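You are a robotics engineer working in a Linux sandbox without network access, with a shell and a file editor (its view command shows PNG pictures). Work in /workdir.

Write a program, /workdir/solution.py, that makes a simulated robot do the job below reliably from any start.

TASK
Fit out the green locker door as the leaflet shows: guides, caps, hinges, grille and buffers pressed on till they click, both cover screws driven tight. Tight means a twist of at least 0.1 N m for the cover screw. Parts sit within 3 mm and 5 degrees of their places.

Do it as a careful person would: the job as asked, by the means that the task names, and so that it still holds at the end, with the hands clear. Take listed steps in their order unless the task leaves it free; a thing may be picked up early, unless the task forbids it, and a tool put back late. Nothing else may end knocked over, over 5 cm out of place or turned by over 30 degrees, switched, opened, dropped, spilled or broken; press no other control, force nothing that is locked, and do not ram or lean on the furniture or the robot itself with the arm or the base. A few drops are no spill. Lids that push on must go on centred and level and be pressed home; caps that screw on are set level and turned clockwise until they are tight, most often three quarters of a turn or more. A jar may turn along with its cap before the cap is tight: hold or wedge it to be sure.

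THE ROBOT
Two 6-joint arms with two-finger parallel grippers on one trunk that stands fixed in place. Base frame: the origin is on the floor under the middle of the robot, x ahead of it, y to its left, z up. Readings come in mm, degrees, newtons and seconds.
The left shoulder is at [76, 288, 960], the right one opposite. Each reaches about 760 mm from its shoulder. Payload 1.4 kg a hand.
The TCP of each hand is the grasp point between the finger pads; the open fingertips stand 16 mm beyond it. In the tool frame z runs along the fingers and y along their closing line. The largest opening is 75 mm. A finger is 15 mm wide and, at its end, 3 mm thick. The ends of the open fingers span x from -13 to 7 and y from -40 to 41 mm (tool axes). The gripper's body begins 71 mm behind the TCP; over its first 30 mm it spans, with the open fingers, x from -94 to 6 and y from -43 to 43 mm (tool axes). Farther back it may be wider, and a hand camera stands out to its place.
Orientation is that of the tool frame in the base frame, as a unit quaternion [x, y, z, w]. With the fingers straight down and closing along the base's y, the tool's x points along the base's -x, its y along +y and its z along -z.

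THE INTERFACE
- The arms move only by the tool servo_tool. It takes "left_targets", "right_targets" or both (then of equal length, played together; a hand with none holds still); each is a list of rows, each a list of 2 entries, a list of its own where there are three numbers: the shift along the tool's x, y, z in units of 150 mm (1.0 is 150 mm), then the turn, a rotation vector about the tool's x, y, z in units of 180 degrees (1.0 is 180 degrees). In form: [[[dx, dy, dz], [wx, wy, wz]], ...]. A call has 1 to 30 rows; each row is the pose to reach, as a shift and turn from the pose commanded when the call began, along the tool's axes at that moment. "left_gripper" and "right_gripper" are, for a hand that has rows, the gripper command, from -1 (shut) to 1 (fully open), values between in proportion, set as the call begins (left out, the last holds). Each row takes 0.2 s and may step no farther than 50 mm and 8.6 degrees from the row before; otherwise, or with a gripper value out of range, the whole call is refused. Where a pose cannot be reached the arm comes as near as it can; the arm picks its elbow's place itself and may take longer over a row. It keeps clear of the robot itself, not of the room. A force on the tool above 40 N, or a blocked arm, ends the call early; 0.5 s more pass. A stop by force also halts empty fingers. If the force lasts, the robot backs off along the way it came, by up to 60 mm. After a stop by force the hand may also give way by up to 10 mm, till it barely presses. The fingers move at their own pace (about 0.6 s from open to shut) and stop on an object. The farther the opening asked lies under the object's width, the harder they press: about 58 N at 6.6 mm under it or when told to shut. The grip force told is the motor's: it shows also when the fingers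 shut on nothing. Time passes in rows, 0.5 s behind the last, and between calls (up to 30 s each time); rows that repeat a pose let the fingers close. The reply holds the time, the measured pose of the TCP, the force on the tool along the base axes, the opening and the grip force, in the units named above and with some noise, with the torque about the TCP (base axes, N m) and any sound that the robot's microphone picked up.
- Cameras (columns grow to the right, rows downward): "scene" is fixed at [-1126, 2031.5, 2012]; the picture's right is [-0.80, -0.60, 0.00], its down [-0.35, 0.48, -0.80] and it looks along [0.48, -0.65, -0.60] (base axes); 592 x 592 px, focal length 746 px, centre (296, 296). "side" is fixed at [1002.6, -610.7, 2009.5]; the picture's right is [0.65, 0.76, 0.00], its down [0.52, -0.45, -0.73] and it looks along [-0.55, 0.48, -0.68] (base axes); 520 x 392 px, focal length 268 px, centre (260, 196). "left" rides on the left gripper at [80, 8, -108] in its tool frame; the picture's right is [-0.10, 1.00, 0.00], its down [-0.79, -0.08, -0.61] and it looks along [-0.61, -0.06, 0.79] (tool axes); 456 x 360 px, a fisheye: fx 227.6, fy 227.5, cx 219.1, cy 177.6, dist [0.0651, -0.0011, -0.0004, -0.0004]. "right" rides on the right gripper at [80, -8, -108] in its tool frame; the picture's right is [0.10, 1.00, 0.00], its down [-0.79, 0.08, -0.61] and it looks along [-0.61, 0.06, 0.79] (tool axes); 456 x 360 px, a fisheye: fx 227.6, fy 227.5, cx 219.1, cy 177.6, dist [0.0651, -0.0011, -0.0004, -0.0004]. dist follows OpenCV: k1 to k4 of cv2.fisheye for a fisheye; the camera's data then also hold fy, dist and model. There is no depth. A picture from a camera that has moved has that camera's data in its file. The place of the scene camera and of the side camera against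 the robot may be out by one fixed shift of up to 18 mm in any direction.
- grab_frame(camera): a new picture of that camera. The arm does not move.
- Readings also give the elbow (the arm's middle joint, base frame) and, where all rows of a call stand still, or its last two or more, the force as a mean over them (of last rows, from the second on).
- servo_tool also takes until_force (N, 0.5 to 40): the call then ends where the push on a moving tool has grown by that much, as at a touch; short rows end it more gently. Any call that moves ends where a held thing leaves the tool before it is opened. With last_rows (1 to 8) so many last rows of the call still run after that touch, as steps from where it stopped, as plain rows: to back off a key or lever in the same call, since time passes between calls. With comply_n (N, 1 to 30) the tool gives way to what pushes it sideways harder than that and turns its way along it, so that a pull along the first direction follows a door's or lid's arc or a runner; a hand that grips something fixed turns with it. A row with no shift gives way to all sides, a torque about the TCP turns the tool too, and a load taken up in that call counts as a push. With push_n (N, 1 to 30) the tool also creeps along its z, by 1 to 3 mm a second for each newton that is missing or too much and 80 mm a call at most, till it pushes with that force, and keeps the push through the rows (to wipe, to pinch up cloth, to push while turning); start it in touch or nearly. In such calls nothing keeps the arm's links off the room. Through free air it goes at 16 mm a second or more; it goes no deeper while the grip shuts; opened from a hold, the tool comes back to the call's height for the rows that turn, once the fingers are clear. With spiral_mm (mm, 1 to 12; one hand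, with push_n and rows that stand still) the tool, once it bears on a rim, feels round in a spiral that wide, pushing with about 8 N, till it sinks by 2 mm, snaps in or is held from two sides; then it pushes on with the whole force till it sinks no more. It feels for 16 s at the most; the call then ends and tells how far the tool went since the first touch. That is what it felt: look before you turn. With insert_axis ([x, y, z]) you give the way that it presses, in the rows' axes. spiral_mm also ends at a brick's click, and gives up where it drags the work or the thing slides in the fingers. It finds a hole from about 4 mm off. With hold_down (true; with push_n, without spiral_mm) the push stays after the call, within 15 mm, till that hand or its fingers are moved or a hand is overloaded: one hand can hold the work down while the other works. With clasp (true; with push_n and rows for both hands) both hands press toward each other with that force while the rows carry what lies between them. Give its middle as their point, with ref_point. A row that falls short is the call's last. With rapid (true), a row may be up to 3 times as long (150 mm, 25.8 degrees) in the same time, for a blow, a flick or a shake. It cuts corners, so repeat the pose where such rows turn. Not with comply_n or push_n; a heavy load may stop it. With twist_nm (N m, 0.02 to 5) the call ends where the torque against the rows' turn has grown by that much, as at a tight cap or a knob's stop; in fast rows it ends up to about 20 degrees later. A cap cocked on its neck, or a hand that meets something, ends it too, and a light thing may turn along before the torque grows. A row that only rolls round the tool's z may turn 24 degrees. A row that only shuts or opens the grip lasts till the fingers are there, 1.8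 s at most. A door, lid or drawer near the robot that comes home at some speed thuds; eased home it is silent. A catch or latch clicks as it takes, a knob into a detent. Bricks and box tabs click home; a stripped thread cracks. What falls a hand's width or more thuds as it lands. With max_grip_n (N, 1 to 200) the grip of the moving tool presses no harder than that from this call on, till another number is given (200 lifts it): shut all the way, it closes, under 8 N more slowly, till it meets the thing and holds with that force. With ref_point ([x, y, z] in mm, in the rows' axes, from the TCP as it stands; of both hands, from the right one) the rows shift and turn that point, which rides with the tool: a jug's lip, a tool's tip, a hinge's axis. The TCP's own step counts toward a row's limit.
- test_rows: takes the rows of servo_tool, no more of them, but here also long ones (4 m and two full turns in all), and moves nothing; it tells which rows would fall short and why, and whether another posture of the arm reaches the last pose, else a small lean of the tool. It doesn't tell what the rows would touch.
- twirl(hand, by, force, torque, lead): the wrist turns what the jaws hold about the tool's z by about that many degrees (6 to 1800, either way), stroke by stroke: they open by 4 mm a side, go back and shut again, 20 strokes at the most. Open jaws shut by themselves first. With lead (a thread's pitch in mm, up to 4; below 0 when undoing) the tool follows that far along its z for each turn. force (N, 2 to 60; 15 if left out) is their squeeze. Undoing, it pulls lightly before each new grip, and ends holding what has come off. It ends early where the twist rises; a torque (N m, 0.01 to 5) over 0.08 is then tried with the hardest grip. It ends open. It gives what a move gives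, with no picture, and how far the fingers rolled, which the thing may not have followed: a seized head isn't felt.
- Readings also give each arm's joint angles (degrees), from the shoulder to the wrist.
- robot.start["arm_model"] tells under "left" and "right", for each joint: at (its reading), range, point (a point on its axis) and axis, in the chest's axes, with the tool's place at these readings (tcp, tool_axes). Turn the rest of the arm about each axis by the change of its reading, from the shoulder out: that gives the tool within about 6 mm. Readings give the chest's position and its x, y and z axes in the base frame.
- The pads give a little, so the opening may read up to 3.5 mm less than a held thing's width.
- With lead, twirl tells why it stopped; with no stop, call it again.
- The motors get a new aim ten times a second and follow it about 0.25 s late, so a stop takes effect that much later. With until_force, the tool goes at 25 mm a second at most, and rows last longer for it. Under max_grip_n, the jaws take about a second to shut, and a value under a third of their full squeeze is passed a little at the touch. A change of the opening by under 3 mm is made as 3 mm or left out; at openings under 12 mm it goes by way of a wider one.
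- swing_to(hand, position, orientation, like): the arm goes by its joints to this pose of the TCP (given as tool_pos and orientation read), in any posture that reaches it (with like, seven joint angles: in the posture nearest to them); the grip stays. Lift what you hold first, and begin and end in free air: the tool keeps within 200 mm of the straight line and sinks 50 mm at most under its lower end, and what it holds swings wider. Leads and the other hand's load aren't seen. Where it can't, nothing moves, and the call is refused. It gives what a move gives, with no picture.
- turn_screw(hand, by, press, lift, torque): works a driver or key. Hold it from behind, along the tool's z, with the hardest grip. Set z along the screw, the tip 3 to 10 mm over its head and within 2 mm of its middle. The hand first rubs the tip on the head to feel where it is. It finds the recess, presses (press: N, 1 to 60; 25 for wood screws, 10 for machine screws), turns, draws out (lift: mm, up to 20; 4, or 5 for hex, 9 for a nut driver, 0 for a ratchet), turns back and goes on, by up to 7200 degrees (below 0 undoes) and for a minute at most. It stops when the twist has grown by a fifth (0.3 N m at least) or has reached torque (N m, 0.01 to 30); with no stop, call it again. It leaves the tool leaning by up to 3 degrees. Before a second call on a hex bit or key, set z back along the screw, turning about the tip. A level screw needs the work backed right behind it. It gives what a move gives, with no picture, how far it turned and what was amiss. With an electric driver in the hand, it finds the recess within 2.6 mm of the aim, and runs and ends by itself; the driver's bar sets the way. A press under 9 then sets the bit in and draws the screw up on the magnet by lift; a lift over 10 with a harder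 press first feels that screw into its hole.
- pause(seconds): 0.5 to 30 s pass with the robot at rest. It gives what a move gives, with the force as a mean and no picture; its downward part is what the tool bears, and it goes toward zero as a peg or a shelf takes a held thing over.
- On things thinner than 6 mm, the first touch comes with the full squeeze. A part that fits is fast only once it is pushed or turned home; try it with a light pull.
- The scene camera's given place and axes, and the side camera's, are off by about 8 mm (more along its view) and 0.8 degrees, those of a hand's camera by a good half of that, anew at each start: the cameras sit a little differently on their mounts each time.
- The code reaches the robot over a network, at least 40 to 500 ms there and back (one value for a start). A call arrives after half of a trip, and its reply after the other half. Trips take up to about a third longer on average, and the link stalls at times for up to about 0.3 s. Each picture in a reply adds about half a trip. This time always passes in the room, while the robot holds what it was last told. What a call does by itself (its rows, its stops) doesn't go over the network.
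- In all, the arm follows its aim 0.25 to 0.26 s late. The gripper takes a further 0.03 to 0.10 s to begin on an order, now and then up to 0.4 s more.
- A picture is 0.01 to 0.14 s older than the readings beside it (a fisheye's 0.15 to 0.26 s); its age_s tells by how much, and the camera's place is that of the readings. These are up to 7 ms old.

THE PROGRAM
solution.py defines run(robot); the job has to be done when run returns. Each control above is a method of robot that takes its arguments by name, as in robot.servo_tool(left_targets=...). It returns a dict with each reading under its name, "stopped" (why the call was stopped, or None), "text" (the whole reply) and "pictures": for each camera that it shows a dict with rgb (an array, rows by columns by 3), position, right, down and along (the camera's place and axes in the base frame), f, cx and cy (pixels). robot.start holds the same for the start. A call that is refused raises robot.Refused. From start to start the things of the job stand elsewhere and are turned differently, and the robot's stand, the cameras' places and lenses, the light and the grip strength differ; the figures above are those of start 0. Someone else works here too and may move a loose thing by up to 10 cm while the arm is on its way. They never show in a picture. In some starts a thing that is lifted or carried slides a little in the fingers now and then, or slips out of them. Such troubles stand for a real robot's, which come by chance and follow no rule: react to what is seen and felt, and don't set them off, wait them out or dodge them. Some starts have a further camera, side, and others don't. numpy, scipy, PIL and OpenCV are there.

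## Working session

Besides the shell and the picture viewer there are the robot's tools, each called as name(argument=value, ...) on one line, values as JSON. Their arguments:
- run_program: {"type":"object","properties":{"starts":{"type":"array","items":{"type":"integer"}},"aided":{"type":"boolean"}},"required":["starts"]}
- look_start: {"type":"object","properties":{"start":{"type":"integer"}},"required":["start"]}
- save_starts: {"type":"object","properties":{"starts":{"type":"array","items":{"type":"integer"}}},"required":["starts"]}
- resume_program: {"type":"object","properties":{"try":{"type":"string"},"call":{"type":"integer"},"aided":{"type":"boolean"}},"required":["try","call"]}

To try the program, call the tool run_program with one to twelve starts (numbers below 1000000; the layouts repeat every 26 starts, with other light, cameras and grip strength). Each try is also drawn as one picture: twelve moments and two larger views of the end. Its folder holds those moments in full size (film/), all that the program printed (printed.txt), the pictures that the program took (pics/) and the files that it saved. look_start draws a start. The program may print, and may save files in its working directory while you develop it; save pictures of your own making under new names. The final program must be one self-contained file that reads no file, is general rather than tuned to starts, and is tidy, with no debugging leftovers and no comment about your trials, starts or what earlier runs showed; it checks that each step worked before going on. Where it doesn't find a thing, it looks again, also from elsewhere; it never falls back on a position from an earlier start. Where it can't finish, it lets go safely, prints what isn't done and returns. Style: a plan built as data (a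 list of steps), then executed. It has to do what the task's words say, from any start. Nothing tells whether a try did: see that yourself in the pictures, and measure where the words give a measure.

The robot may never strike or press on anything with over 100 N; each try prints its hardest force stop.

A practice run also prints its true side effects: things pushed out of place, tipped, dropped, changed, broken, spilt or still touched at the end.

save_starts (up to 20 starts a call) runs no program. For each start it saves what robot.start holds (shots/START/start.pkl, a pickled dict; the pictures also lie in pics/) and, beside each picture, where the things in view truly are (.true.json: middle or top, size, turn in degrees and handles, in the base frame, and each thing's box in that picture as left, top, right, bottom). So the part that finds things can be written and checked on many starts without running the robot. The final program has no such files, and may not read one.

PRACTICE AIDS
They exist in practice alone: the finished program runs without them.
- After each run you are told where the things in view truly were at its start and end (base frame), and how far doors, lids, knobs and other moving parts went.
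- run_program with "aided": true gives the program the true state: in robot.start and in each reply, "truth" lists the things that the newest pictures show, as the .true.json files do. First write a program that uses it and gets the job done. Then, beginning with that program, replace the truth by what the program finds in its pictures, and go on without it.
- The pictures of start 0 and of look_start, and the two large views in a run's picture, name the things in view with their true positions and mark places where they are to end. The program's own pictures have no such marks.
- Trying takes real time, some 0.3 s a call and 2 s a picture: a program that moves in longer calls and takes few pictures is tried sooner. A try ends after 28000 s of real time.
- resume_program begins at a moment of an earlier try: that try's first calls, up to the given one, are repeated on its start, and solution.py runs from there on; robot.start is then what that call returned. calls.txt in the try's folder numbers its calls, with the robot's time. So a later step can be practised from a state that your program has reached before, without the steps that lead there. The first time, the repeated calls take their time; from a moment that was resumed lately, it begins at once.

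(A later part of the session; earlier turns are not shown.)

```bash
cd /workdir; cat src/50_arm.py src/60_bench.py
```

```text
# ---------------------------------------------------------------- the arms

FRICTION = np.array([0.04, 0.25, 0.08, 0.45, 0.38, 0.5])
BACKLASH = np.array([0.16, 0.05, 0.03, 0.04, 0.08, 0.08])
STICKINESS = np.array([0.3, 0.6, 0.3, 2.5, 2.5, 0.8])
JOINT_SCATTER = np.array([0.1, 0.05, 0.05, 0.08, 0.12, 0.12])
POSE_SCATTER = np.diag([0.4, 0.4, 0.4, 0.1, 0.1, 0.1]) ** 2
ERROR_SPREADS = np.r_[1, 1.5, 1.5, 3, 2, 2.5, 2, 2, 3, 0.5, 0.7, 0.4, 15, 15, 15, 0.6, 1, 2, 0.04, 0.1, 0.3, 1, [0.4] * 6]
WIDEST = 75.0
TOUCH = 13.0


class Trouble(Exception):
    """The job cannot go on."""


class Mishap(Trouble):
    """A move did not go as it should, and may be tried again."""


class Arm:
    """An arm with its hand. It learns from the hand's pictures where it truly stands in the kit's frame."""

    def __init__(self, robot, hand):
        self.robot, self.hand = robot, hand
        self.base = np.eye(4)
        self.errors, self.doubt = np.zeros(len(ERROR_SPREADS)), np.diag(ERROR_SPREADS ** 2)
        self.sightings = []
        self.drag, self.slack, self.residue = np.zeros(6), np.zeros(6), np.zeros(6)
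        self.joints = joint_angles(hand, robot.start)
        self.read(robot.start)
        picture = robot.start["pictures"][hand]
        self.lens = Lens(picture)
        self.mount = inverse(self.read_pose) @ camera_pose(picture)
        self.cast = np.array([0, -0.06, 4.8], np.float32)
        self.load, self.parked, self.clicked = None, False, False

    def read(self, reply):
        self.reply = reply
        self.gap = reply[f"{self.hand}_finger_gap"]
        self.force = np.array(reply[f"{self.hand}_contact_force"])
        self.read_pose = frame(reply[f"{self.hand}_tool_pos"],
                               Rotation.from_quat(reply[f"{self.hand}_orientation"]).as_matrix())
        joints = joint_angles(self.hand, reply)
        tool, points, axes = forward(self.hand, joints)
        slopes = jacobian(tool, points, axes)[:3]
        joints += slopes.T @ np.linalg.solve(slopes @ slopes.T + 0.5 * np.eye(3), self.read_pose[:3, 3] - tool[:3, 3])
        self.slack = np.clip(self.slack - (joints - self.joints), -BACKLASH, BACKLASH)
        self.residue = self.residue * np.exp(-np.abs(joints - self.joints).max() / 60)
        self.joints = joints

    def predict(self, joints, slack):
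        """The true pose of the hand at these joint readings, and its slopes by the errors of the arm."""
        zero, mount, base, sag, play = np.split(self.errors, (6, 12, 18, 22))
        torques = gravity_torques(*forward(self.hand, joints))
        tool, points, axes = forward(self.hand, joints + zero + np.r_[0, sag, 0] * torques + (1 + play) * slack)
        stand = nudged(self.base, base, carry(self.base, shoulder(self.hand)))
        pose = stand @ tool @ frame(mount[:3], mount[3:])
        slopes = jacobian(pose, carry(stand, points), axes @ stand[:3, :3].T)
        return pose, np.c_[slopes, lever(np.zeros(3), pose[:3, :3]), lever(pose[:3, 3] - carry(stand, shoulder(self.hand))),
                           (slopes * torques)[:, 1:5], slopes * slack]

    @property
    def pose(self):
        return nudged(self.predict(self.joints, self.slack)[0], self.residue)

    def uncertainty(self):
        slopes = self.predict(self.joints, self.slack)[1]
        return slopes @ self.doubt @ slopes.T + scatter(slopes)

    def learn(self, pose, information):
        """Take in a pose of the hand that a picture gave, with what the picture alone says about it."""
        slopes = self.predict(self.joints, self.slack)[1]
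        weight = np.linalg.inv(np.eye(6) + information @ scatter(slopes)) @ information
        pull = np.linalg.solve(self.uncertainty(), offset(pose, self.pose))
        measured = nudged(pose, np.linalg.solve(information + 1e-2 * np.eye(6), pull))
        self.sightings = self.sightings[:16] + self.sightings[16:][-30:] + [(self.joints, self.slack, measured, weight)]
        for _ in range(3 if len(self.sightings) < 4 else 1):
            total, push = np.diag(ERROR_SPREADS ** -2.0), -self.errors / ERROR_SPREADS ** 2
            for joints, slack, seen, trust in self.sightings:
                expected, slopes = self.predict(joints, slack)
                miss = offset(seen, expected)
                trust = trust / (1 + miss @ trust @ miss / 40 * (len(self.sightings) >= 4))
                total, push = total + slopes.T @ trust @ slopes, push + slopes.T @ trust @ miss
            self.doubt = np.linalg.inv(total)
            self.errors = self.errors + self.doubt @ push
        expected, slopes = self.predict(self.joints, self.slack)
        loose = JOINT_SCATTER ** 2 * (slopes[:, :6].T @ np.linalg.solve(scatter(slopes), offset(pose, expected)))
        self.slack = np.clip(self.slack + loose, -BACKLASH, BACKLASH)
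        self.residue = offset(pose, self.predict(self.joints, self.slack)[0])

    def forget(self, joints):
        self.sightings = [sighting for sighting in self.sightings if sighting[0] is not joints]

    def outward(self, spot):
        """The level way from the arm's upright axis to a spot."""
        return (spot - carry(self.base, shoulder(self.hand) + 60 * X) - self.errors[12:15]) * (1, 1, 0)

    def reach(self, poses):
        """Joint readings for these true poses, roughly, and how far inside the arm's range they lie."""
        zero, mount, base, sag, _ = np.split(self.errors, (6, 12, 18, 22))
        stand = nudged(self.base, base, carry(self.base, shoulder(self.hand)))
        return solve(self.hand, inverse(stand) @ poses @ inverse(frame(mount[:3], mount[3:])),
                     zero + np.r_[0, sag, 0] * [0, 13, 6.5, 0.5, 0, 0])

    def joints_for(self, pose):
        """The joint readings that bring the hand from where it is to this true pose."""
        aim = pose
        for _ in range(2):
            joints = self.reach(aim)[0]
            aim = nudged(aim, offset(pose, nudged(self.predict(joints, self.slack)[0], self.residue)))
        joints = self.reach(aim)[0]
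        slack = np.clip(self.slack - (joints - self.joints) * 2, -BACKLASH, BACKLASH)
        return joints - (slack - self.slack) * (1 + self.errors[22:])

    def call(self, rows, opening=None, **options):
        """Move through these poses, given from the present one. False if it ended at a stop that was asked for."""
        if opening is not None:
            options[f"{self.hand}_gripper"] = float(np.clip(2 * opening / WIDEST - 1, -1, 1))
        rows = [[(row[:3, 3] / 150).tolist(), (rotvec(row) / 180).tolist()] for row in rows]
        try:
            self.read(self.robot.servo_tool(**{f"{self.hand}_targets": rows}, **options))
        except self.robot.Refused as refusal:
            raise Mishap(str(refusal)) from refusal
        trace(self, rows, options)  #DBG
        self.parked, self.clicked = False, self.clicked or "snap" in self.reply["text"].partition("heard:")[2]
        if self.reply["stopped"] and not options.keys() & {"twist_nm", "spiral_mm", "until_force"}:
            raise Mishap(self.reply["stopped"])
        return not self.reply["stopped"]

    def follow(self, path, still=1, **options):
        """Go through these joint readings, one to a row, leading each joint by its friction."""
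        for first in range(0, len(path), 24):
            aim, last, rows = forward(self.hand, self.joints + FRICTION * self.drag)[0], self.joints, [np.eye(4)]
            for joints in path[first:first + 24]:
                self.drag, last = np.clip(self.drag + (joints - last) / 0.08, -1, 1), joints
                rows.append(inverse(aim) @ forward(self.hand, joints + FRICTION * self.drag)[0])
            steps = [blend(a, b, k / n) for a, b in itertools.pairwise(rows)
                     for n in [rows_between(a, b, 49, 8.4)] for k in range(1, n + 1)]
            steps += steps[-1:] * still * (first + 24 >= len(path))
            if not self.call(steps[:30], **options):
                return False
        return True

    def glide(self, pose, speed=60, **options):
        """Go along a straight line to a true pose, at about this many mm a second."""
        start = self.pose
        shares = eased(rows_between(start, pose, speed / 5, min(5, speed / 15)))
        return self.follow([self.joints_for(blend(start, pose, share)) for share in shares], **options)

    def swing(self, *stops, **options):
        """Go by the joints through these readings."""
        path = []
        for start, end in itertools.pairwise((self.joints, *stops)):
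            poses = [forward(self.hand, joints)[0] for joints in np.linspace(start, end, 9)]
            rows = max(rows_between(a, b, 38 / 8, 6.5 / 8) for a, b in itertools.pairwise(poses))
            path += [start + (end - start) * share for share in eased(rows)]
        return self.follow(path, **options)

    def creep(self, aim, shift=(0, 0, 0), span=40):
        """Take one small step: on by this shift, and part of the way to the aim that the last step missed.

        The sticky wrist joints are spared, unless a miss in heading matters for a load of this span."""
        weights = np.r_[1, 1, 1, 0.7, 0.7, np.radians(span)]
        slopes = self.predict(self.joints, self.slack)[1][:, :6] * weights[:, None]
        step = 0.7 * np.linalg.solve(slopes.T @ slopes + np.diag(STICKINESS ** 2), slopes.T @ (weights * offset(aim, self.pose)))
        step += self.reach(shifted(aim, shift))[0] - self.reach(aim)[0]
        step -= (np.clip(self.slack - 2 * step, -BACKLASH, BACKLASH) - self.slack) * (1 + self.errors[22:])
        self.drag = np.clip(self.drag + step / FRICTION, -1, 1)
        row = inverse(forward(self.hand, self.joints)[0]) @ forward(self.hand, self.joints + step)[0]
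        count = rows_between(np.eye(4), row, 6, 3)
        self.call([blend(np.eye(4), row, (k + 1) / count) for k in range(count)])

    def ease_to(self, aim, span=40, up=Z):
        """Come down on a pose in small steps, each of which corrects the last. Gives the height at which it ends."""
        height = offset(self.pose, aim)[:3] @ up
        for above, below in itertools.pairwise(np.linspace(height, 0, int(abs(height) / 1.6) + 2)):
            if self.force[2] < TOUCH:
                self.creep(shifted(aim, above * up), (below - above) * up, span)
        for _ in range(3):
            if self.force[2] < TOUCH and np.linalg.norm(offset(self.pose, aim)[:3] * (1, 1, 0.6)) > 0.9:
                self.creep(aim, span=span)
        log("   eased", offset(self.pose, aim), "TOUCH" * int(self.force[2] >= TOUCH))  #DBG
        return offset(self.pose, aim)[2]

    def wait(self, rows=1, **options):
        return self.call([np.eye(4)] * rows, **options)

    def downward(self, force):
        """The options that make a move press straight down with this force."""
        return {"push_n": float(force), "insert_axis": (-self.pose[2, :3]).tolist()}

    def push(self, force, rows=8, **options):
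        return self.wait(rows, **self.downward(force), **options)


def scatter(slopes):
    return POSE_SCATTER + slopes[:, :6] * JOINT_SCATTER ** 2 @ slopes[:, :6].T


def rows_between(a, b, shift, turn):
    step = offset(b, a)
    return max(1, int(np.ceil(max(np.linalg.norm(step[:3]) / shift, np.linalg.norm(step[3:]) / turn))))


def eased(rows):
    """Shares of a way, row by row, with no step longer than one of so many even ones; it starts and ends softly."""
    steps = np.r_[[0.5] * (rows > 2), np.ones(rows - (rows > 1)), [0.5, 0.15] if rows > 1 else []]
    return np.cumsum(steps) / steps.sum()


def camera_pose(picture):
    return squared(frame(picture["position"], np.array([picture["right"], picture["down"], picture["along"]]).T))


# ---------------------------------------------------------------- what the cameras see

CLEAR_OF_HAND = ((0, 0), (456, 280))


@dataclass(eq=False)
class Part:
    kind: Kind
    pose: np.ndarray
    score: float = 0.0
    merit: float = 0.0
    sharpness: float = 0.0
    level: bool = False
    sure: bool = True
    seen_close: bool = False
    fitted: bool = False
    seat: np.ndarray | None = None

    @property
    def body(self):
        return self.kind.model, self.pose

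    @property
    def centre(self):
        return carry(self.pose, self.kind.centre)


class View:
    """A picture from a hand, with the pose and the opening of that hand."""

    def __init__(self, arm, picture):
        self.arm, self.lens, self.pose, self.gap = arm, arm.lens, arm.pose, arm.gap
        self.joints, self.slack = arm.joints, arm.slack
        self.images = {1: picture["rgb"].astype(np.float32)}

    def image(self, scale):
        if scale not in self.images:
            self.images[scale] = cv2.resize(self.images[1], None, fx=1 / scale, fy=1 / scale, interpolation=cv2.INTER_AREA)
        return self.images[scale]

    @property
    def camera(self):
        return self.pose @ self.arm.mount

    def blind(self):
        """Where the hand, or the edge of the lens, hides the room."""
        hidden = self.draw([], None, 1, 1).label[RIM:-RIM, RIM:-RIM] > 0
        hidden[CLEAR_OF_HAND[1][1] - 20:] = True
        hidden |= self.lens.table(1, 1)[2, RIM:-RIM, RIM:-RIM] < np.cos(np.radians(60))
        return cv2.dilate(hidden.astype(np.uint8), np.ones((7, 7))) > 0

    def sees(self, points):
        u, v = np.clip(self.project(points), 0, self.lens.size - 1).astype(int).T
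        return ~self.blind[v, u] & (np.minimum(np.minimum(u, v), self.lens.size[0] - 1 - u) > 0)

    def project(self, points):
        return self.lens.project(carry(inverse(self.camera), points))

    def plan(self, values, grid):
        """Values of the pixels, summed into the cells of a grid in the room."""
        pixels = self.project(grid).astype(np.float32)
        (a, b), (c, d) = np.moveaxis(np.gradient(pixels, axis=(0, 1)), -1, 1)
        return (cv2.remap(values, pixels, None, cv2.INTER_LINEAR).T * np.abs(a * d - b * c).T).T

    def draw(self, bodies, window, scale=1, fine=2):
        """A drawing of these bodies, and after them the hand."""
        eye = inverse(self.camera)
        bodies = bodies + gripper_bodies(self.arm.hand, self.pose, self.gap)
        return Drawing(self.lens, [(model, eye @ pose) for model, pose in bodies], window, scale, fine)

    def window(self, model, pose, margin=8):
        pixels = self.project(carry(pose, model.outline))
        return pixels.min(0) - margin, pixels.max(0) + margin


def fit_mount(arm, views):
    """Find how the camera sits on its hand, from the fingers in its pictures."""
    given, step = nudged(arm.mount, np.array([0, 0, 0, 0, 0.5, 0])), np.zeros(6)
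    for scale in (8, 4, 4, 2, 2, 1, 1):
        arm.mount = nudged(given, step)
        found = [(view.draw([], CLEAR_OF_HAND, scale).marks(view.image(scale), [1, 2]), frame((0, view.gap / 2, 0)))
                 for view in views]
        step, _ = least_squares(lambda x: np.concatenate(
            [marks.errors(arm.lens, inverse(nudged(given, x)) @ pose) for marks, pose in found]) / (1 + len(views)),
            [5, 4, 5, 0.3, 0.3, 0.3], step)
    arm.mount = nudged(given, step)


def fit_view(view, landmarks, others, prior, scales):
    """Move the view's pose till the landmarks lie where the picture shows them. Gives the information and the share that agree."""
    guess, step = view.pose, np.zeros(6)
    for scale in scales:
        marks = view.draw(landmarks + others, CLEAR_OF_HAND, scale).marks(view.image(scale), range(len(landmarks)))

        def errors(x):
            return marks.errors(view.lens, inverse(nudged(guess, x) @ view.arm.mount) @ landmarks[0][1]) / 3

        step, information = least_squares(errors, prior, step, knee=0.8)
        view.pose = nudged(guess, step)
    return information, np.sum(np.abs(errors(step)) < 0.6) / (len(marks.spreads) + 10)


def fit_body(model, guess, views, others, prior, scales):
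    """The pose near the guess at which the views show a body; others(view) lists what else is there.

    The body's size is left a little free, so that it does not decide how far away the body is."""
    middle, step = carry(guess, model.middle), np.zeros(7)
    prior = block_diag(prior if np.ndim(prior) == 2 else np.diag(np.square(prior)), 1.5 ** 2)
    for scale in scales:
        pose, found = nudged(guess, step[:6], middle), []
        for view in views:
            drawing = view.draw([(model, pose)] + others(view), view.window(model, pose, 4 + 2 * scale), scale)
            found.append((view.lens, inverse(view.camera), drawing.marks(view.image(scale), [0])))

        def errors(x):
            moved = nudged(guess, x[:6], middle) @ frame(-model.middle * x[6] / 100, np.eye(3) * (1 + x[6] / 100))
            return np.concatenate([marks.errors(lens, eye @ moved) / 2 for lens, eye, marks in found])

        step, _ = least_squares(errors, prior, step, knee=1.2, rounds=3)
    log("      size %.1f" % step[6]) if len(views) == 1 and 0 else 0  #DBG
    return nudged(guess, step[:6], middle)


def level_grid(low, high, cell, height):
    grid = np.moveaxis(np.mgrid[low[0]:high[0]:cell, low[1]:high[1]:cell], 0, -1)
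    return np.dstack([grid, np.broadcast_to(height, grid.shape[:2])])


def best_rectangle(plan, grid, low, high, headings):
    """The most that a rectangle can cover of a plan, and its pose there."""
    cell, best = grid[1, 0, 0] - grid[0, 0, 0], []
    around = np.moveaxis(np.mgrid[-40:41, -40:41], 0, -1) * cell
    for heading in headings:
        spots = around @ rot(heading * Z)[:2, :2]
        inside = ((spots > low) & (spots < high)).all(-1).astype(np.float32)
        scores = cv2.filter2D(plan, -1, inside, borderType=cv2.BORDER_CONSTANT)
        best.append((scores.max(), frame(grid[np.unravel_index(scores.argmax(), scores.shape)], heading * Z)))
    return max(best, key=first)


def find_kit(views):
    """The pose of the kit, in the frame of the views, at which the door best covers the green in their pictures."""
    masks, found = [], []
    for view in views:
        red, green, blue = np.moveaxis(cv2.blur(view.image(1) + 8, (3, 3)), -1, 0)
        masks.append(np.clip((green / np.maximum(red, blue) - 1.06) * 20, -1, 1) * ~view.blind)
    for height in range(670, 870, 10):
        grid = level_grid((150, -600), (950, 600), 6, height)
        plan = sum(view.plan(mask, grid) for view, mask in zip(views, masks))
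        found.append(best_rectangle(plan, grid, DOOR.low[:2], DOOR.high[:2], range(-32, 33, 4)))
    score, pose = max(found, key=first)
    return shifted(pose, -DOOR.middle) if score > 8000 else None
```

```bash
cd /workdir; cat src/20_models.py src/25_kinds.py; cat dev/dbg.py; cat src/99_debug.py dev/build.py dev/t.sh
```

```text
# ---------------------------------------------------------------- the kit and the hand
# All measures are in mm. The kit's frame lies on the board under the middle of the door, with x toward
# the hinges and z up. A part's frame lies at its foot and is parallel to the kit's when it is fitted.

BOTH = (1, -1)
TABLE = -12.0
FLOOR = 2.8
LOCK = -55.0


def dot(centre, radius, height):
    return rod(centre, radius, (height - 0.3, height + 1), "black", sides=12)


def stud(centre, radius, height, paint="pin", foot=1.0):
    return peg(centre, [(radius, foot), (radius, height - 1.6), (radius - 1, height)], paint, sides=12)


def collar(x, y, length, width):
    inside = box((x - length + 1.9, x + length - 1.9), (y - width + 1.9, y + width - 1.9), (FLOOR, 12))
    return box((x - length, x + length), (y - width, y + width), (1, 7.6), "green", [inside])


def door_side(s):
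    notch = box((LOCK - 15 * s - 7, LOCK - 15 * s + 7), (160 * s, 180 * s), (14, 30))
    return [box((109.8 * s, 108.3 * s), span(169.6), (0, 19.5), "green"),
            box(span(109.8), (169.6 * s, 168.1 * s), (0, 19.5), "green", [notch]),
            rod((LOCK, 68 * s), 6, (1, 31.6), "pin"),
            peg((LOCK, 68 * s), [(6, 31.6), (4.8, 34)], "steel", [dot((LOCK, 68 * s), 3, 34)]),
            collar(LOCK - 15 * s, 135 * s, 15.4, 10.4),
            stud((LOCK + 15 * s, 40 * s), 2.5, 15), stud((-92, 103 * s), 3, 13), stud((22, 141.8 * s), 3.1, 17.4),
            stud((75.7, 92 * s), 2.8, 11.4), stud((75.7, 124 * s), 2.8, 11.4)]


def board_side(s):
    return [box((-120, -111), (146 * s, 171 * s), (0, 7.5), "brown"),
            box((-120, -87), (171 * s, 180 * s), (0, 7.5), "brown"),
            box((86, 114), (171 * s, 180 * s), (0, 7.5), "brown"),
            box((5 + 55 * s - 4.3, 5 + 55 * s + 4.3), (334, 406), (0, 12), "brown"),
            rod((-148.3, -246.5 + 25 * s), 7.7, (0, 11), "brown", [rod((-148.3, -246.5 + 25 * s), 3.2, (1, 30), sides=12)])]


DOOR = Model(box(span(109.8), span(169.6), (0, FLOOR), "green"), collar(76, 0, 20.4, 42.4),
             box((63.6, 88.4), span(33.8), (1, FLOOR + 0.3), "black"), *door_side(1), *door_side(-1))
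BOARD = Model(box((-199.7, 140), span(428.5), (TABLE, 0), "wood"), *board_side(1), *board_side(-1),
              box((-82, -48), (208, 242), (0, 6.5), "brown", [rod((-65, 225), 8.5, (0.2, 30))]),
              box((-196, -182), (326, 422), (0, 0.3), "paper"))
TABLE_TOP = Model(box((-235, 330), span(640), (TABLE - 30, TABLE), "table"))

SHAPES = {
    "lock case": Model(box(span(25), span(50), (0, 10), "steel", bevel=3.5, holes=[
        dot((15, 40), 3, 10), dot((-15, -40), 3, 10), rod((0, 0), 8, (-1, 11), "shade"),
        rod((0, 22), 8.2, (-1, 11), "shade"), box(span(4.6), (22, 40.8), (-1, 11), "shade"),
        box(span(20), (-34, -18), (2, 11))])),
    "barrel": Model(rod((0, 0), 7.6, (0, 25.4), "brass"), box(span(4), (0, 18.5), (0, 25.4), "brass"),
                    rod((0, 0), 5.5, (20, 25.7), "steel"), box(span(0.5), span(4), (20, 25.9), "black")),
    "follower": Model(rod((0, 0), 7.5, (0, 10.5), "brass"), box(span(21), span(7), (10.5, 13.5), "brass", bevel=5),
                      box(span(4), span(4), (13.5, 27.5), "slate"),
                      *[stud((15 * s, 0), 2.5, 24.5, "brass", 13.5) for s in BOTH]),
    "dead bolt": Model(box(span(19), span(7), (0, 8), "slate"), box((-14.7, -1.4), span(5.8), (8, 22.5), "slate")),
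    "rod guide": Model(Solid([(a * (13 - c), b * (7.8 - c), z) for a in BOTH for b in BOTH
                              for c, z in ((1.2, 0), (0, 1.2), (0, 25.6))],
                             "white", [box(span(5.6), span(20), (14.6, 40))])),
    "latch rod": Model(rod((0, 0), 7.2, (0, 4), "steel", [rod((0, 0), 2.9, (-1, 6), "shade", sides=12)]),
                       Solid([(s * x, y, z) for s in BOTH for x, y in ((5, 4), (5, 171), (2, 177.6)) for z in (0, 4)],
                             "steel")),
    "lock cover": Model(box(span(28), span(76.5), (0, 33), "green", [
        box(span(26), span(90), (-1, 27)), *[rod((0, 68 * s), 3.7, (20, 40), "shade", sides=12) for s in BOTH]])),
    "cover screw": Model(peg((0, 0), [(2, 0), (3, 1), (3, 14)], "steel", sides=12),
                         peg((0, 0), [(5.5, 14), (5.5, 17), (4.5, 18)], "steel")),
    "grille": Model(box(span(17.8), span(39.8), (0, 16.2), "cream", bevel=1.5, holes=[
        box((x - 1.35, x + 1.35), span(33.3), (1, 30), "black") for x in (-10.2, -3.4, 3.4, 10.2)])),
    "hinge": Model(box((-10.5, 16), span(26), (0, 2.5), "steel", [dot((0, 16 * s), 3, 2.5) for s in BOTH], bevel=2),
                   box((13.3, 16), span(26), (0, 19.5), "steel"), rod((19.5, 14.5), 6.3, span(26), "steel", axis=1),
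                   rod((19.5, 14.5), 3, span(29), "slate", axis=1, sides=12)),
    "stiffener": Model(box(span(20), span(154), (0, 1.8), "steel",
                           [rod((0, 142 * s), 3.5, (-1, 5), "shade", sides=12) for s in BOTH]),
                       box(span(12.8), span(126.5), (1.8, 15.7), "steel",
                           [box(span(11.4), span(200), (2.1, 14.3), "shade")])),
    "push cap": Model(peg((0, 0), [(7.9, 0), (7.9, 15), (5, 18), (1.5, 19.3)], "rubber", [rod((0, 0), 3.4, (-1, 12), "black", sides=12)])),
    "buffer": Model(peg((0, 0), [(6.3, 0), (7, 0.8), (7, 19.2), (4.7, 22)], "red", [rod((0, 0), 3.4, (-1, 12), "black", sides=12)])),
    "screwdriver": Model(peg((0, 0), [(10, -83), (13.5, -78), (13.5, -14), (9, -8)], "amber", axis=0),
                         peg((0, 0), [(9, -8), (12.5, 0), (12.5, 11), (8, 16)], "amber", axis=0),
                         rod((0, 0), 3, (16, 84), "steel", axis=0, sides=12)),
    "leaflet": Model(Solid([(x, 210 * s, z) for s in BOTH for x, z in ((0, 4), (145, 265), (148, 264), (3, 4))], "print"),
                     box((0, 193), span(210), (0, 4), "print")),
}

TIP = 14.7
FINGER_SECTIONS = [(TIP, -5.5, 0.0, 2.4, 2.4), (-11.2, -29.3, 0.6, 6.9, 4.0), (-29.5, -46.5, 1.8, 14.3, 6.0),
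                   (-52.5, -60.0, 3.2, 23.6, 20.0), (-61.8, -60.0, 3.2, 23.6, 23.6)]


def finger(s, rack):
    """A finger at no opening, from its sections (z, back, inside, outside at the front and at the back)."""
    cuts = [[(x, s * y, z) for x, y in ((6.3, inner), (6.3, outer), (back, inner), (back, rear))]
            for z, back, inner, outer, rear in FINGER_SECTIONS]
    solids = [Solid(a + b, "hand") for a, b in itertools.pairwise(cuts)]
    if rack:
        solids += [box((-60, 6.3), (3.2 * s, 23.5 * s), (-67.9, -61.8), "hand"),
                   box((-14, 6.3), (-34.9 * s, 5 * s), (-67.9, -63.2), "hand")]
    return Model(*solids)


def palm(s):
    return Model(box((-88, -4), (-38 * s, 45 * s), (-80, -68.5), "hand"), box((-80, 5), span(25), (-80, -77), "hand"),
                 rod((-44, 0), 27, (-150, -80), "hand"))


GRIPPERS = {hand: (palm(side), finger(1, side == 1), finger(-1, side == -1)) for hand, side in SIDE.items()}


def gripper_bodies(hand, pose, gap):
    return [(model, pose @ frame((0, s * gap / 2, 0))) for model, s in zip(GRIPPERS[hand], (0, 1, -1))]


# ---------------------------------------------------------------- kinds of parts

ROUND = [frame(turn=Z * angle) for angle in range(0, 360, 15)]
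HALF_TURN = ROUND[::12]


class Pinch(NamedTuple):
    """A point between the pads, their closing line, the width there, a cost, and where on the pads (x, z, cost) it may lie."""
    centre: tuple
    axis: np.ndarray
    width: float
    cost: float
    pads: tuple = ((0, 2, 0), (0, 7, 0.05), (0, 10.5, 0.15), (0, 13, 0.35), (3.5, 13, 0.55), (-3, 13, 0.55))


class Kind:
    """A kind of part: its shape, its main paint, the turns that leave it as it was, and where it can be pinched."""

    def __init__(self, name, paint, symmetry=ROUND[:1], pinches=()):
        self.name, self.model, self.paint, self.symmetry = name, SHAPES[name], paint, symmetry
        self.pinches = [Pinch(*pinch) for pinch in pinches]
        self.cell = float(np.clip(self.model.radius / 20, 1.5, 4))
        self.filling = self.model.filling(0.7 * self.cell)
        self.centre, self.bulk, self.tumbles = self.filling.mean(0), ConvexHull(self.model.corners).area, bool(pinches)
        self.skin = np.concatenate([solid.edge_points(8) for solid in self.model.solids])

    def apart(self, a, b):
        """The least step between two poses of such a part, about its centre."""
        steps = [offset(a @ turn @ frame(self.centre), b @ frame(self.centre)) for turn in self.symmetry]
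        step = min(steps, key=lambda step: np.linalg.norm(step[3:]))
        if self.symmetry is ROUND:
            step[3:] = rotvec(turn_onto(b[:3, 2], a[:3, 2]))
        return step

    def rests(self):
        """The poses in which it lies still with its centre over the origin, each with the tilt that would tip it."""
        if not self.tumbles:
            return [(frame(-self.centre * (1, 1, 0) - self.model.low[2] * Z), 90)]
        found, corners = [], self.model.corners - self.centre
        for *down, height in np.unique(np.round(ConvexHull(corners).equations, 4), axis=0) * (1, 1, 1, -1):
            pose = frame(height * Z, turn_onto(down, -Z))
            points = carry(pose, corners)
            inset = cv2.pointPolygonTest(cv2.convexHull(points[points[:, 2] < 0.1, :2].astype(np.float32)), (0, 0), True)
            found.append((pose @ frame(-self.centre), np.degrees(np.arctan2(inset, height))))
        rests = []
        for pose, steadiness in sorted(found, key=lambda rest: -rest[1]):
            if steadiness > -4 and all(angle_between(pose[2, :3], (other @ turn)[2, :3]) > 30
                                      for other, _ in rests for turn in self.symmetry):
                rests.append((pose, steadiness))
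        return rests

    def twins(self, pose):
        """The poses in which it would look much the same."""
        poses = [pose]
        for axis in (Z, X, Y):
            other = pose @ nudged(np.eye(4), np.r_[0, 0, 0, 180 * axis], self.model.middle)
            if self.tumbles and all(np.linalg.norm(self.apart(other, each)[3:]) > 10 for each in poses):
                poses.append(other)
        return poses[1:]

    def headings(self, rest, step):
        """The rest turned about the upright in steps of about so many degrees, but for turns that change nothing."""
        same = sum(angle_between(rest[2, :3], (rest @ turn)[2, :3]) < 1 for turn in self.symmetry)
        return [frame(turn=Z * angle) @ rest for angle in np.linspace(0, 360 / same, max(1, round(360 / same / step)), False)]


KINDS = {kind.name: kind for kind in (
    Kind("lock case", "steel", pinches=[((0, y, 8), X, 50, abs(y) / 60) for y in (0, 18, -18)]),
    Kind("barrel", "brass", pinches=[((0, 0, 19), X, 15.2, 0), ((0, 0, 12), X, 15.2, 0), ((0, 5.4, 19), Y, 26.1, 0.15),
                                     ((0, 0, 12.7), Z, 25.7, 0.2)]),
    Kind("follower", "brass", HALF_TURN, [((0, 0, 23), Y, 8, 0), ((0, 0, 9), Y, 15, 0.1), ((0, 0, 20.5), X, 35, 0.4)]),
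    Kind("dead bolt", "slate", pinches=[((-8, 0, 17), Y, 11.6, 0), ((-8, 0, 17), X, 13.3, 0.05), ((0, 0, 6), Y, 14, 0.1),
                                        ((0, 0, 5), X, 38, 0.2), ((-8, 0, 11.2), Z, 22.5, 0.2)]),
    Kind("rod guide", "white", HALF_TURN, [((0, 0, 13), X, 26, 0), ((0, 0, 19), X, 26, 0), ((0, 0, 11), Y, 15.6, 0.1)]),
    Kind("latch rod", "steel", [np.eye(4), frame(4 * Z, 180 * Y)],
         [((0, y, 4.3), X, 10, abs(y - 75) / 150) for y in (35, 50, 85, 100)]),
    Kind("lock cover", "green", HALF_TURN, [((0, y, 25), X, 56, abs(y) / 80) for y in (0, 22, -22)]),
    Kind("cover screw", "steel", ROUND, [((0, 0, 15.7), X, 10.5, 0), ((0, 0, 7), X, 6, 0.3)]),
    Kind("grille", "cream", HALF_TURN, [((0, y, 13.5), X, 35.6, abs(y) / 60) for y in (0, 18, -18)]),
    Kind("hinge", "steel", pinches=[((19.5, 0, 14.5), Y, 58, 0), ((19.5, 0, 14.5), X, 12.6, 0.3),
                                    ((-2, 0, 1.7), Y, 52, 1.0, [(5.2, 15.2, 0)])]),
    Kind("stiffener", "steel", HALF_TURN, [((0, y, 13), X, 25.6, abs(y) / 80) for y in (0, 25, -25)]),
    Kind("push cap", "rubber", ROUND, [((0, 0, 10.5), X, 15.8, 0), ((0, 0, 9.6), Z, 19.3, 0.3)]),
    Kind("buffer", "red", ROUND, [((0, 0, 11), X, 14, 0), ((0, 0, 15), X, 14, 0.05), ((0, 0, 11), Z, 22, 0.1)]),
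    Kind("screwdriver", "amber"),
    Kind("leaflet", "print"),
)}
import numpy as np,time
np.set_printoptions(precision=1,suppress=True,linewidth=200)
LOG=None;T0=time.time()
SKIP=('left_','right_','chest','head','time_s','left joints','right joints')
def log(*a,**k):
    global LOG
    if LOG is None: LOG=open('trace.txt','w')
    print(*a,file=LOG,flush=True,**k)
def extra(r): return ' | '.join(l for l in r['text'].split('\n') if l and not l.startswith(SKIP+('stop',)))
def trace(arm,rows,options):
    r=arm.reply;h=arm.hand
    log('%6.1f'%r['time_s'],h[0],len(rows),{k.split('_',1)[1] if k.startswith(h) else k:np.round(v,2).tolist() for k,v in options.items() if k!='insert_axis'},arm.pose[:3,3],'F',arm.force,'Mz',r[h+'_ft_torque'][2],'gap',arm.gap,r[h+'_grip_force'],(r['stopped'] or '')[:110],extra(r))
N=[0]
def show(bench,view,part,tag):
    import cv2,lib,os
    from shape import overlay
    os.makedirs('o',exist_ok=True);N[0]+=1
    eye=lib.inverse(view.camera);c=view.project(part.centre);h=max(28,min(150,part.kind.model.radius*1.3*228/np.linalg.norm(view.camera[:3,3]-part.centre)))
    B=[part.body]+lib.FURNITURE+lib.gripper_bodies(view.arm.hand,view.pose,view.gap)+[p.body for p in bench.parts if p.fitted and p.kind is not part.kind]
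    im=overlay(view.lens,view.image(1),[(m,eye@T) for m,T in B],(c-h,c+h),max(1,int(round(130/h))),[0,1],gamma=.9)
    cv2.putText(im,'%d %s'%(N[0],tag),(2,12),0,.45,(0,255,255),1)
    cv2.imwrite('o/%03d%s.png'%(N[0],tag),im);log('   pic',N[0],'call',getattr(bench.robot,'n',0))
def describe(R,hold,tool):
    if hold is None: return ''
    G=len(R.grips.poses);g=hold%G;W=R.grips.ways[g//72]
    return '%s p%d pad%d pitch%d sl%d'%('lr'[hold//G],[p is W[0] for p in R.kind.pinches].index(True),list(W[0].pads).index(W[2]),np.degrees(np.arctan2(-tool[2,0],-tool[2,2])),np.degrees(np.arcsin(tool[2,1])))
class Counted:
    def __init__(s,robot,n=0): s.r=robot;s.n=n;s.start=robot.start;s.Refused=robot.Refused;s.truth={}
    def __getattr__(s,k):
        f=getattr(s.r,k)
        def g(**kw):
            r=f(**kw);s.n+=1;return r
        return g
def kind_named(n):
    import lib;return lib.KINDS[n]
def save(f,name,k):
    import pickle,copyreg,lib
    copyreg.pickle(lib.Kind,lambda k:(kind_named,(k.name,)))
    R=f.robot;T=[a.lens.tables for a in f.arms];f.robot=None
    for a in f.arms: a.robot=None;a.lens.tables={}
    pickle.dump((f,k,R.n),open(name,'wb'));f.robot=R
    for a,t in zip(f.arms,T): a.robot=R;a.lens.tables=t
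def dev_run(robot,steps=None,resume=None,goon=True):
    import lib,pickle,traceback
    if resume:
        f,k0,n=pickle.load(open(resume,'rb'));f.robot=R=Counted(robot,n)
        for a in f.arms: a.robot=R;a.read(robot.start)
    else:
        R=Counted(robot);f=lib.Fitter(R);k0=0;f.survey()
        log('# surveyed',len(f.parts),'real %.0f cpu %.0f'%(time.time()-T0,time.process_time()))
    bad=[]
    for k,st in enumerate(lib.PLAN):
        if k<k0 or (steps is not None and k not in steps): continue
        save(f,'state%02d.pkl'%k,k);log('# %d %s %s call %d real %.0f cpu %.0f'%(k,st.action,st.name,R.n,time.time()-T0,time.process_time()))
        try: getattr(f,st.action)(st)
        except Exception as e:
            log('# FAILED',traceback.format_exc() if not isinstance(e,lib.Trouble) else e);bad.append('%d %s'%(k,e))
            try: f.finish()
            except Exception: log(traceback.format_exc())
            if not goon or len(bad)>3: break
    f.finish();save(f,'state99.pkl',99);log('# end real %.0f cpu %.0f'%(time.time()-T0,time.process_time()));print('failed:',bad)
import sys; sys.path.insert(0, '/workdir/dev')  #DBG
from dbg import trace, log, show, describe  #DBG
import glob,sys,re
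def build(final=False):
    text=''.join(open(f).read() for f in sorted(glob.glob('/workdir/src/[0-9]*.py')))
    if final: text=''.join(l for l in text.splitlines(True) if '#DBG' not in l)
    return text
if __name__=='__main__':
    open('/workdir/dev/lib.py','w').write(build())
    if 'dbg' in sys.argv: open('/workdir/solution.py','w').write(build())
    if 'final' in sys.argv: open('/workdir/solution.py','w').write(build(True))
# t.sh RUNDIR FROM TO : the steps' log without the routine lines
sed -n "/^# ${2:-0} /,/^# ${3:-end} /p" /workdir/runs/$1*/trace.txt | grep -v -E -e "^ *[0-9.]+ [lr] [0-9]+ \{(.gripper.: -?[0-9.]+)?\} .*[0-9] +$" -e '   way [0-9]+ 0$' -e '      rough' ${X:+-e "$X"} | sed -e 's/  */ /g' -e 's/\[ /[/g' -e "s/'//g" -e 's/stopped in row [0-9]* ([a-z]* hand): //' -e 's/; the commanded pose is now.* the [a-z]* tool went/ went/' -e 's/ Mz [-0-9.]* gap \([0-9.]*\) [0-9.]*/ g\1/' -e 's/np.float64//g' -e 's/push_n: //' -e 's/ call [0-9]*$//' | uniq | awk '/^ pic/{printf " p%s",$2;next}{printf "\n%s",substr($0,1,'${W:-150}')}'
```

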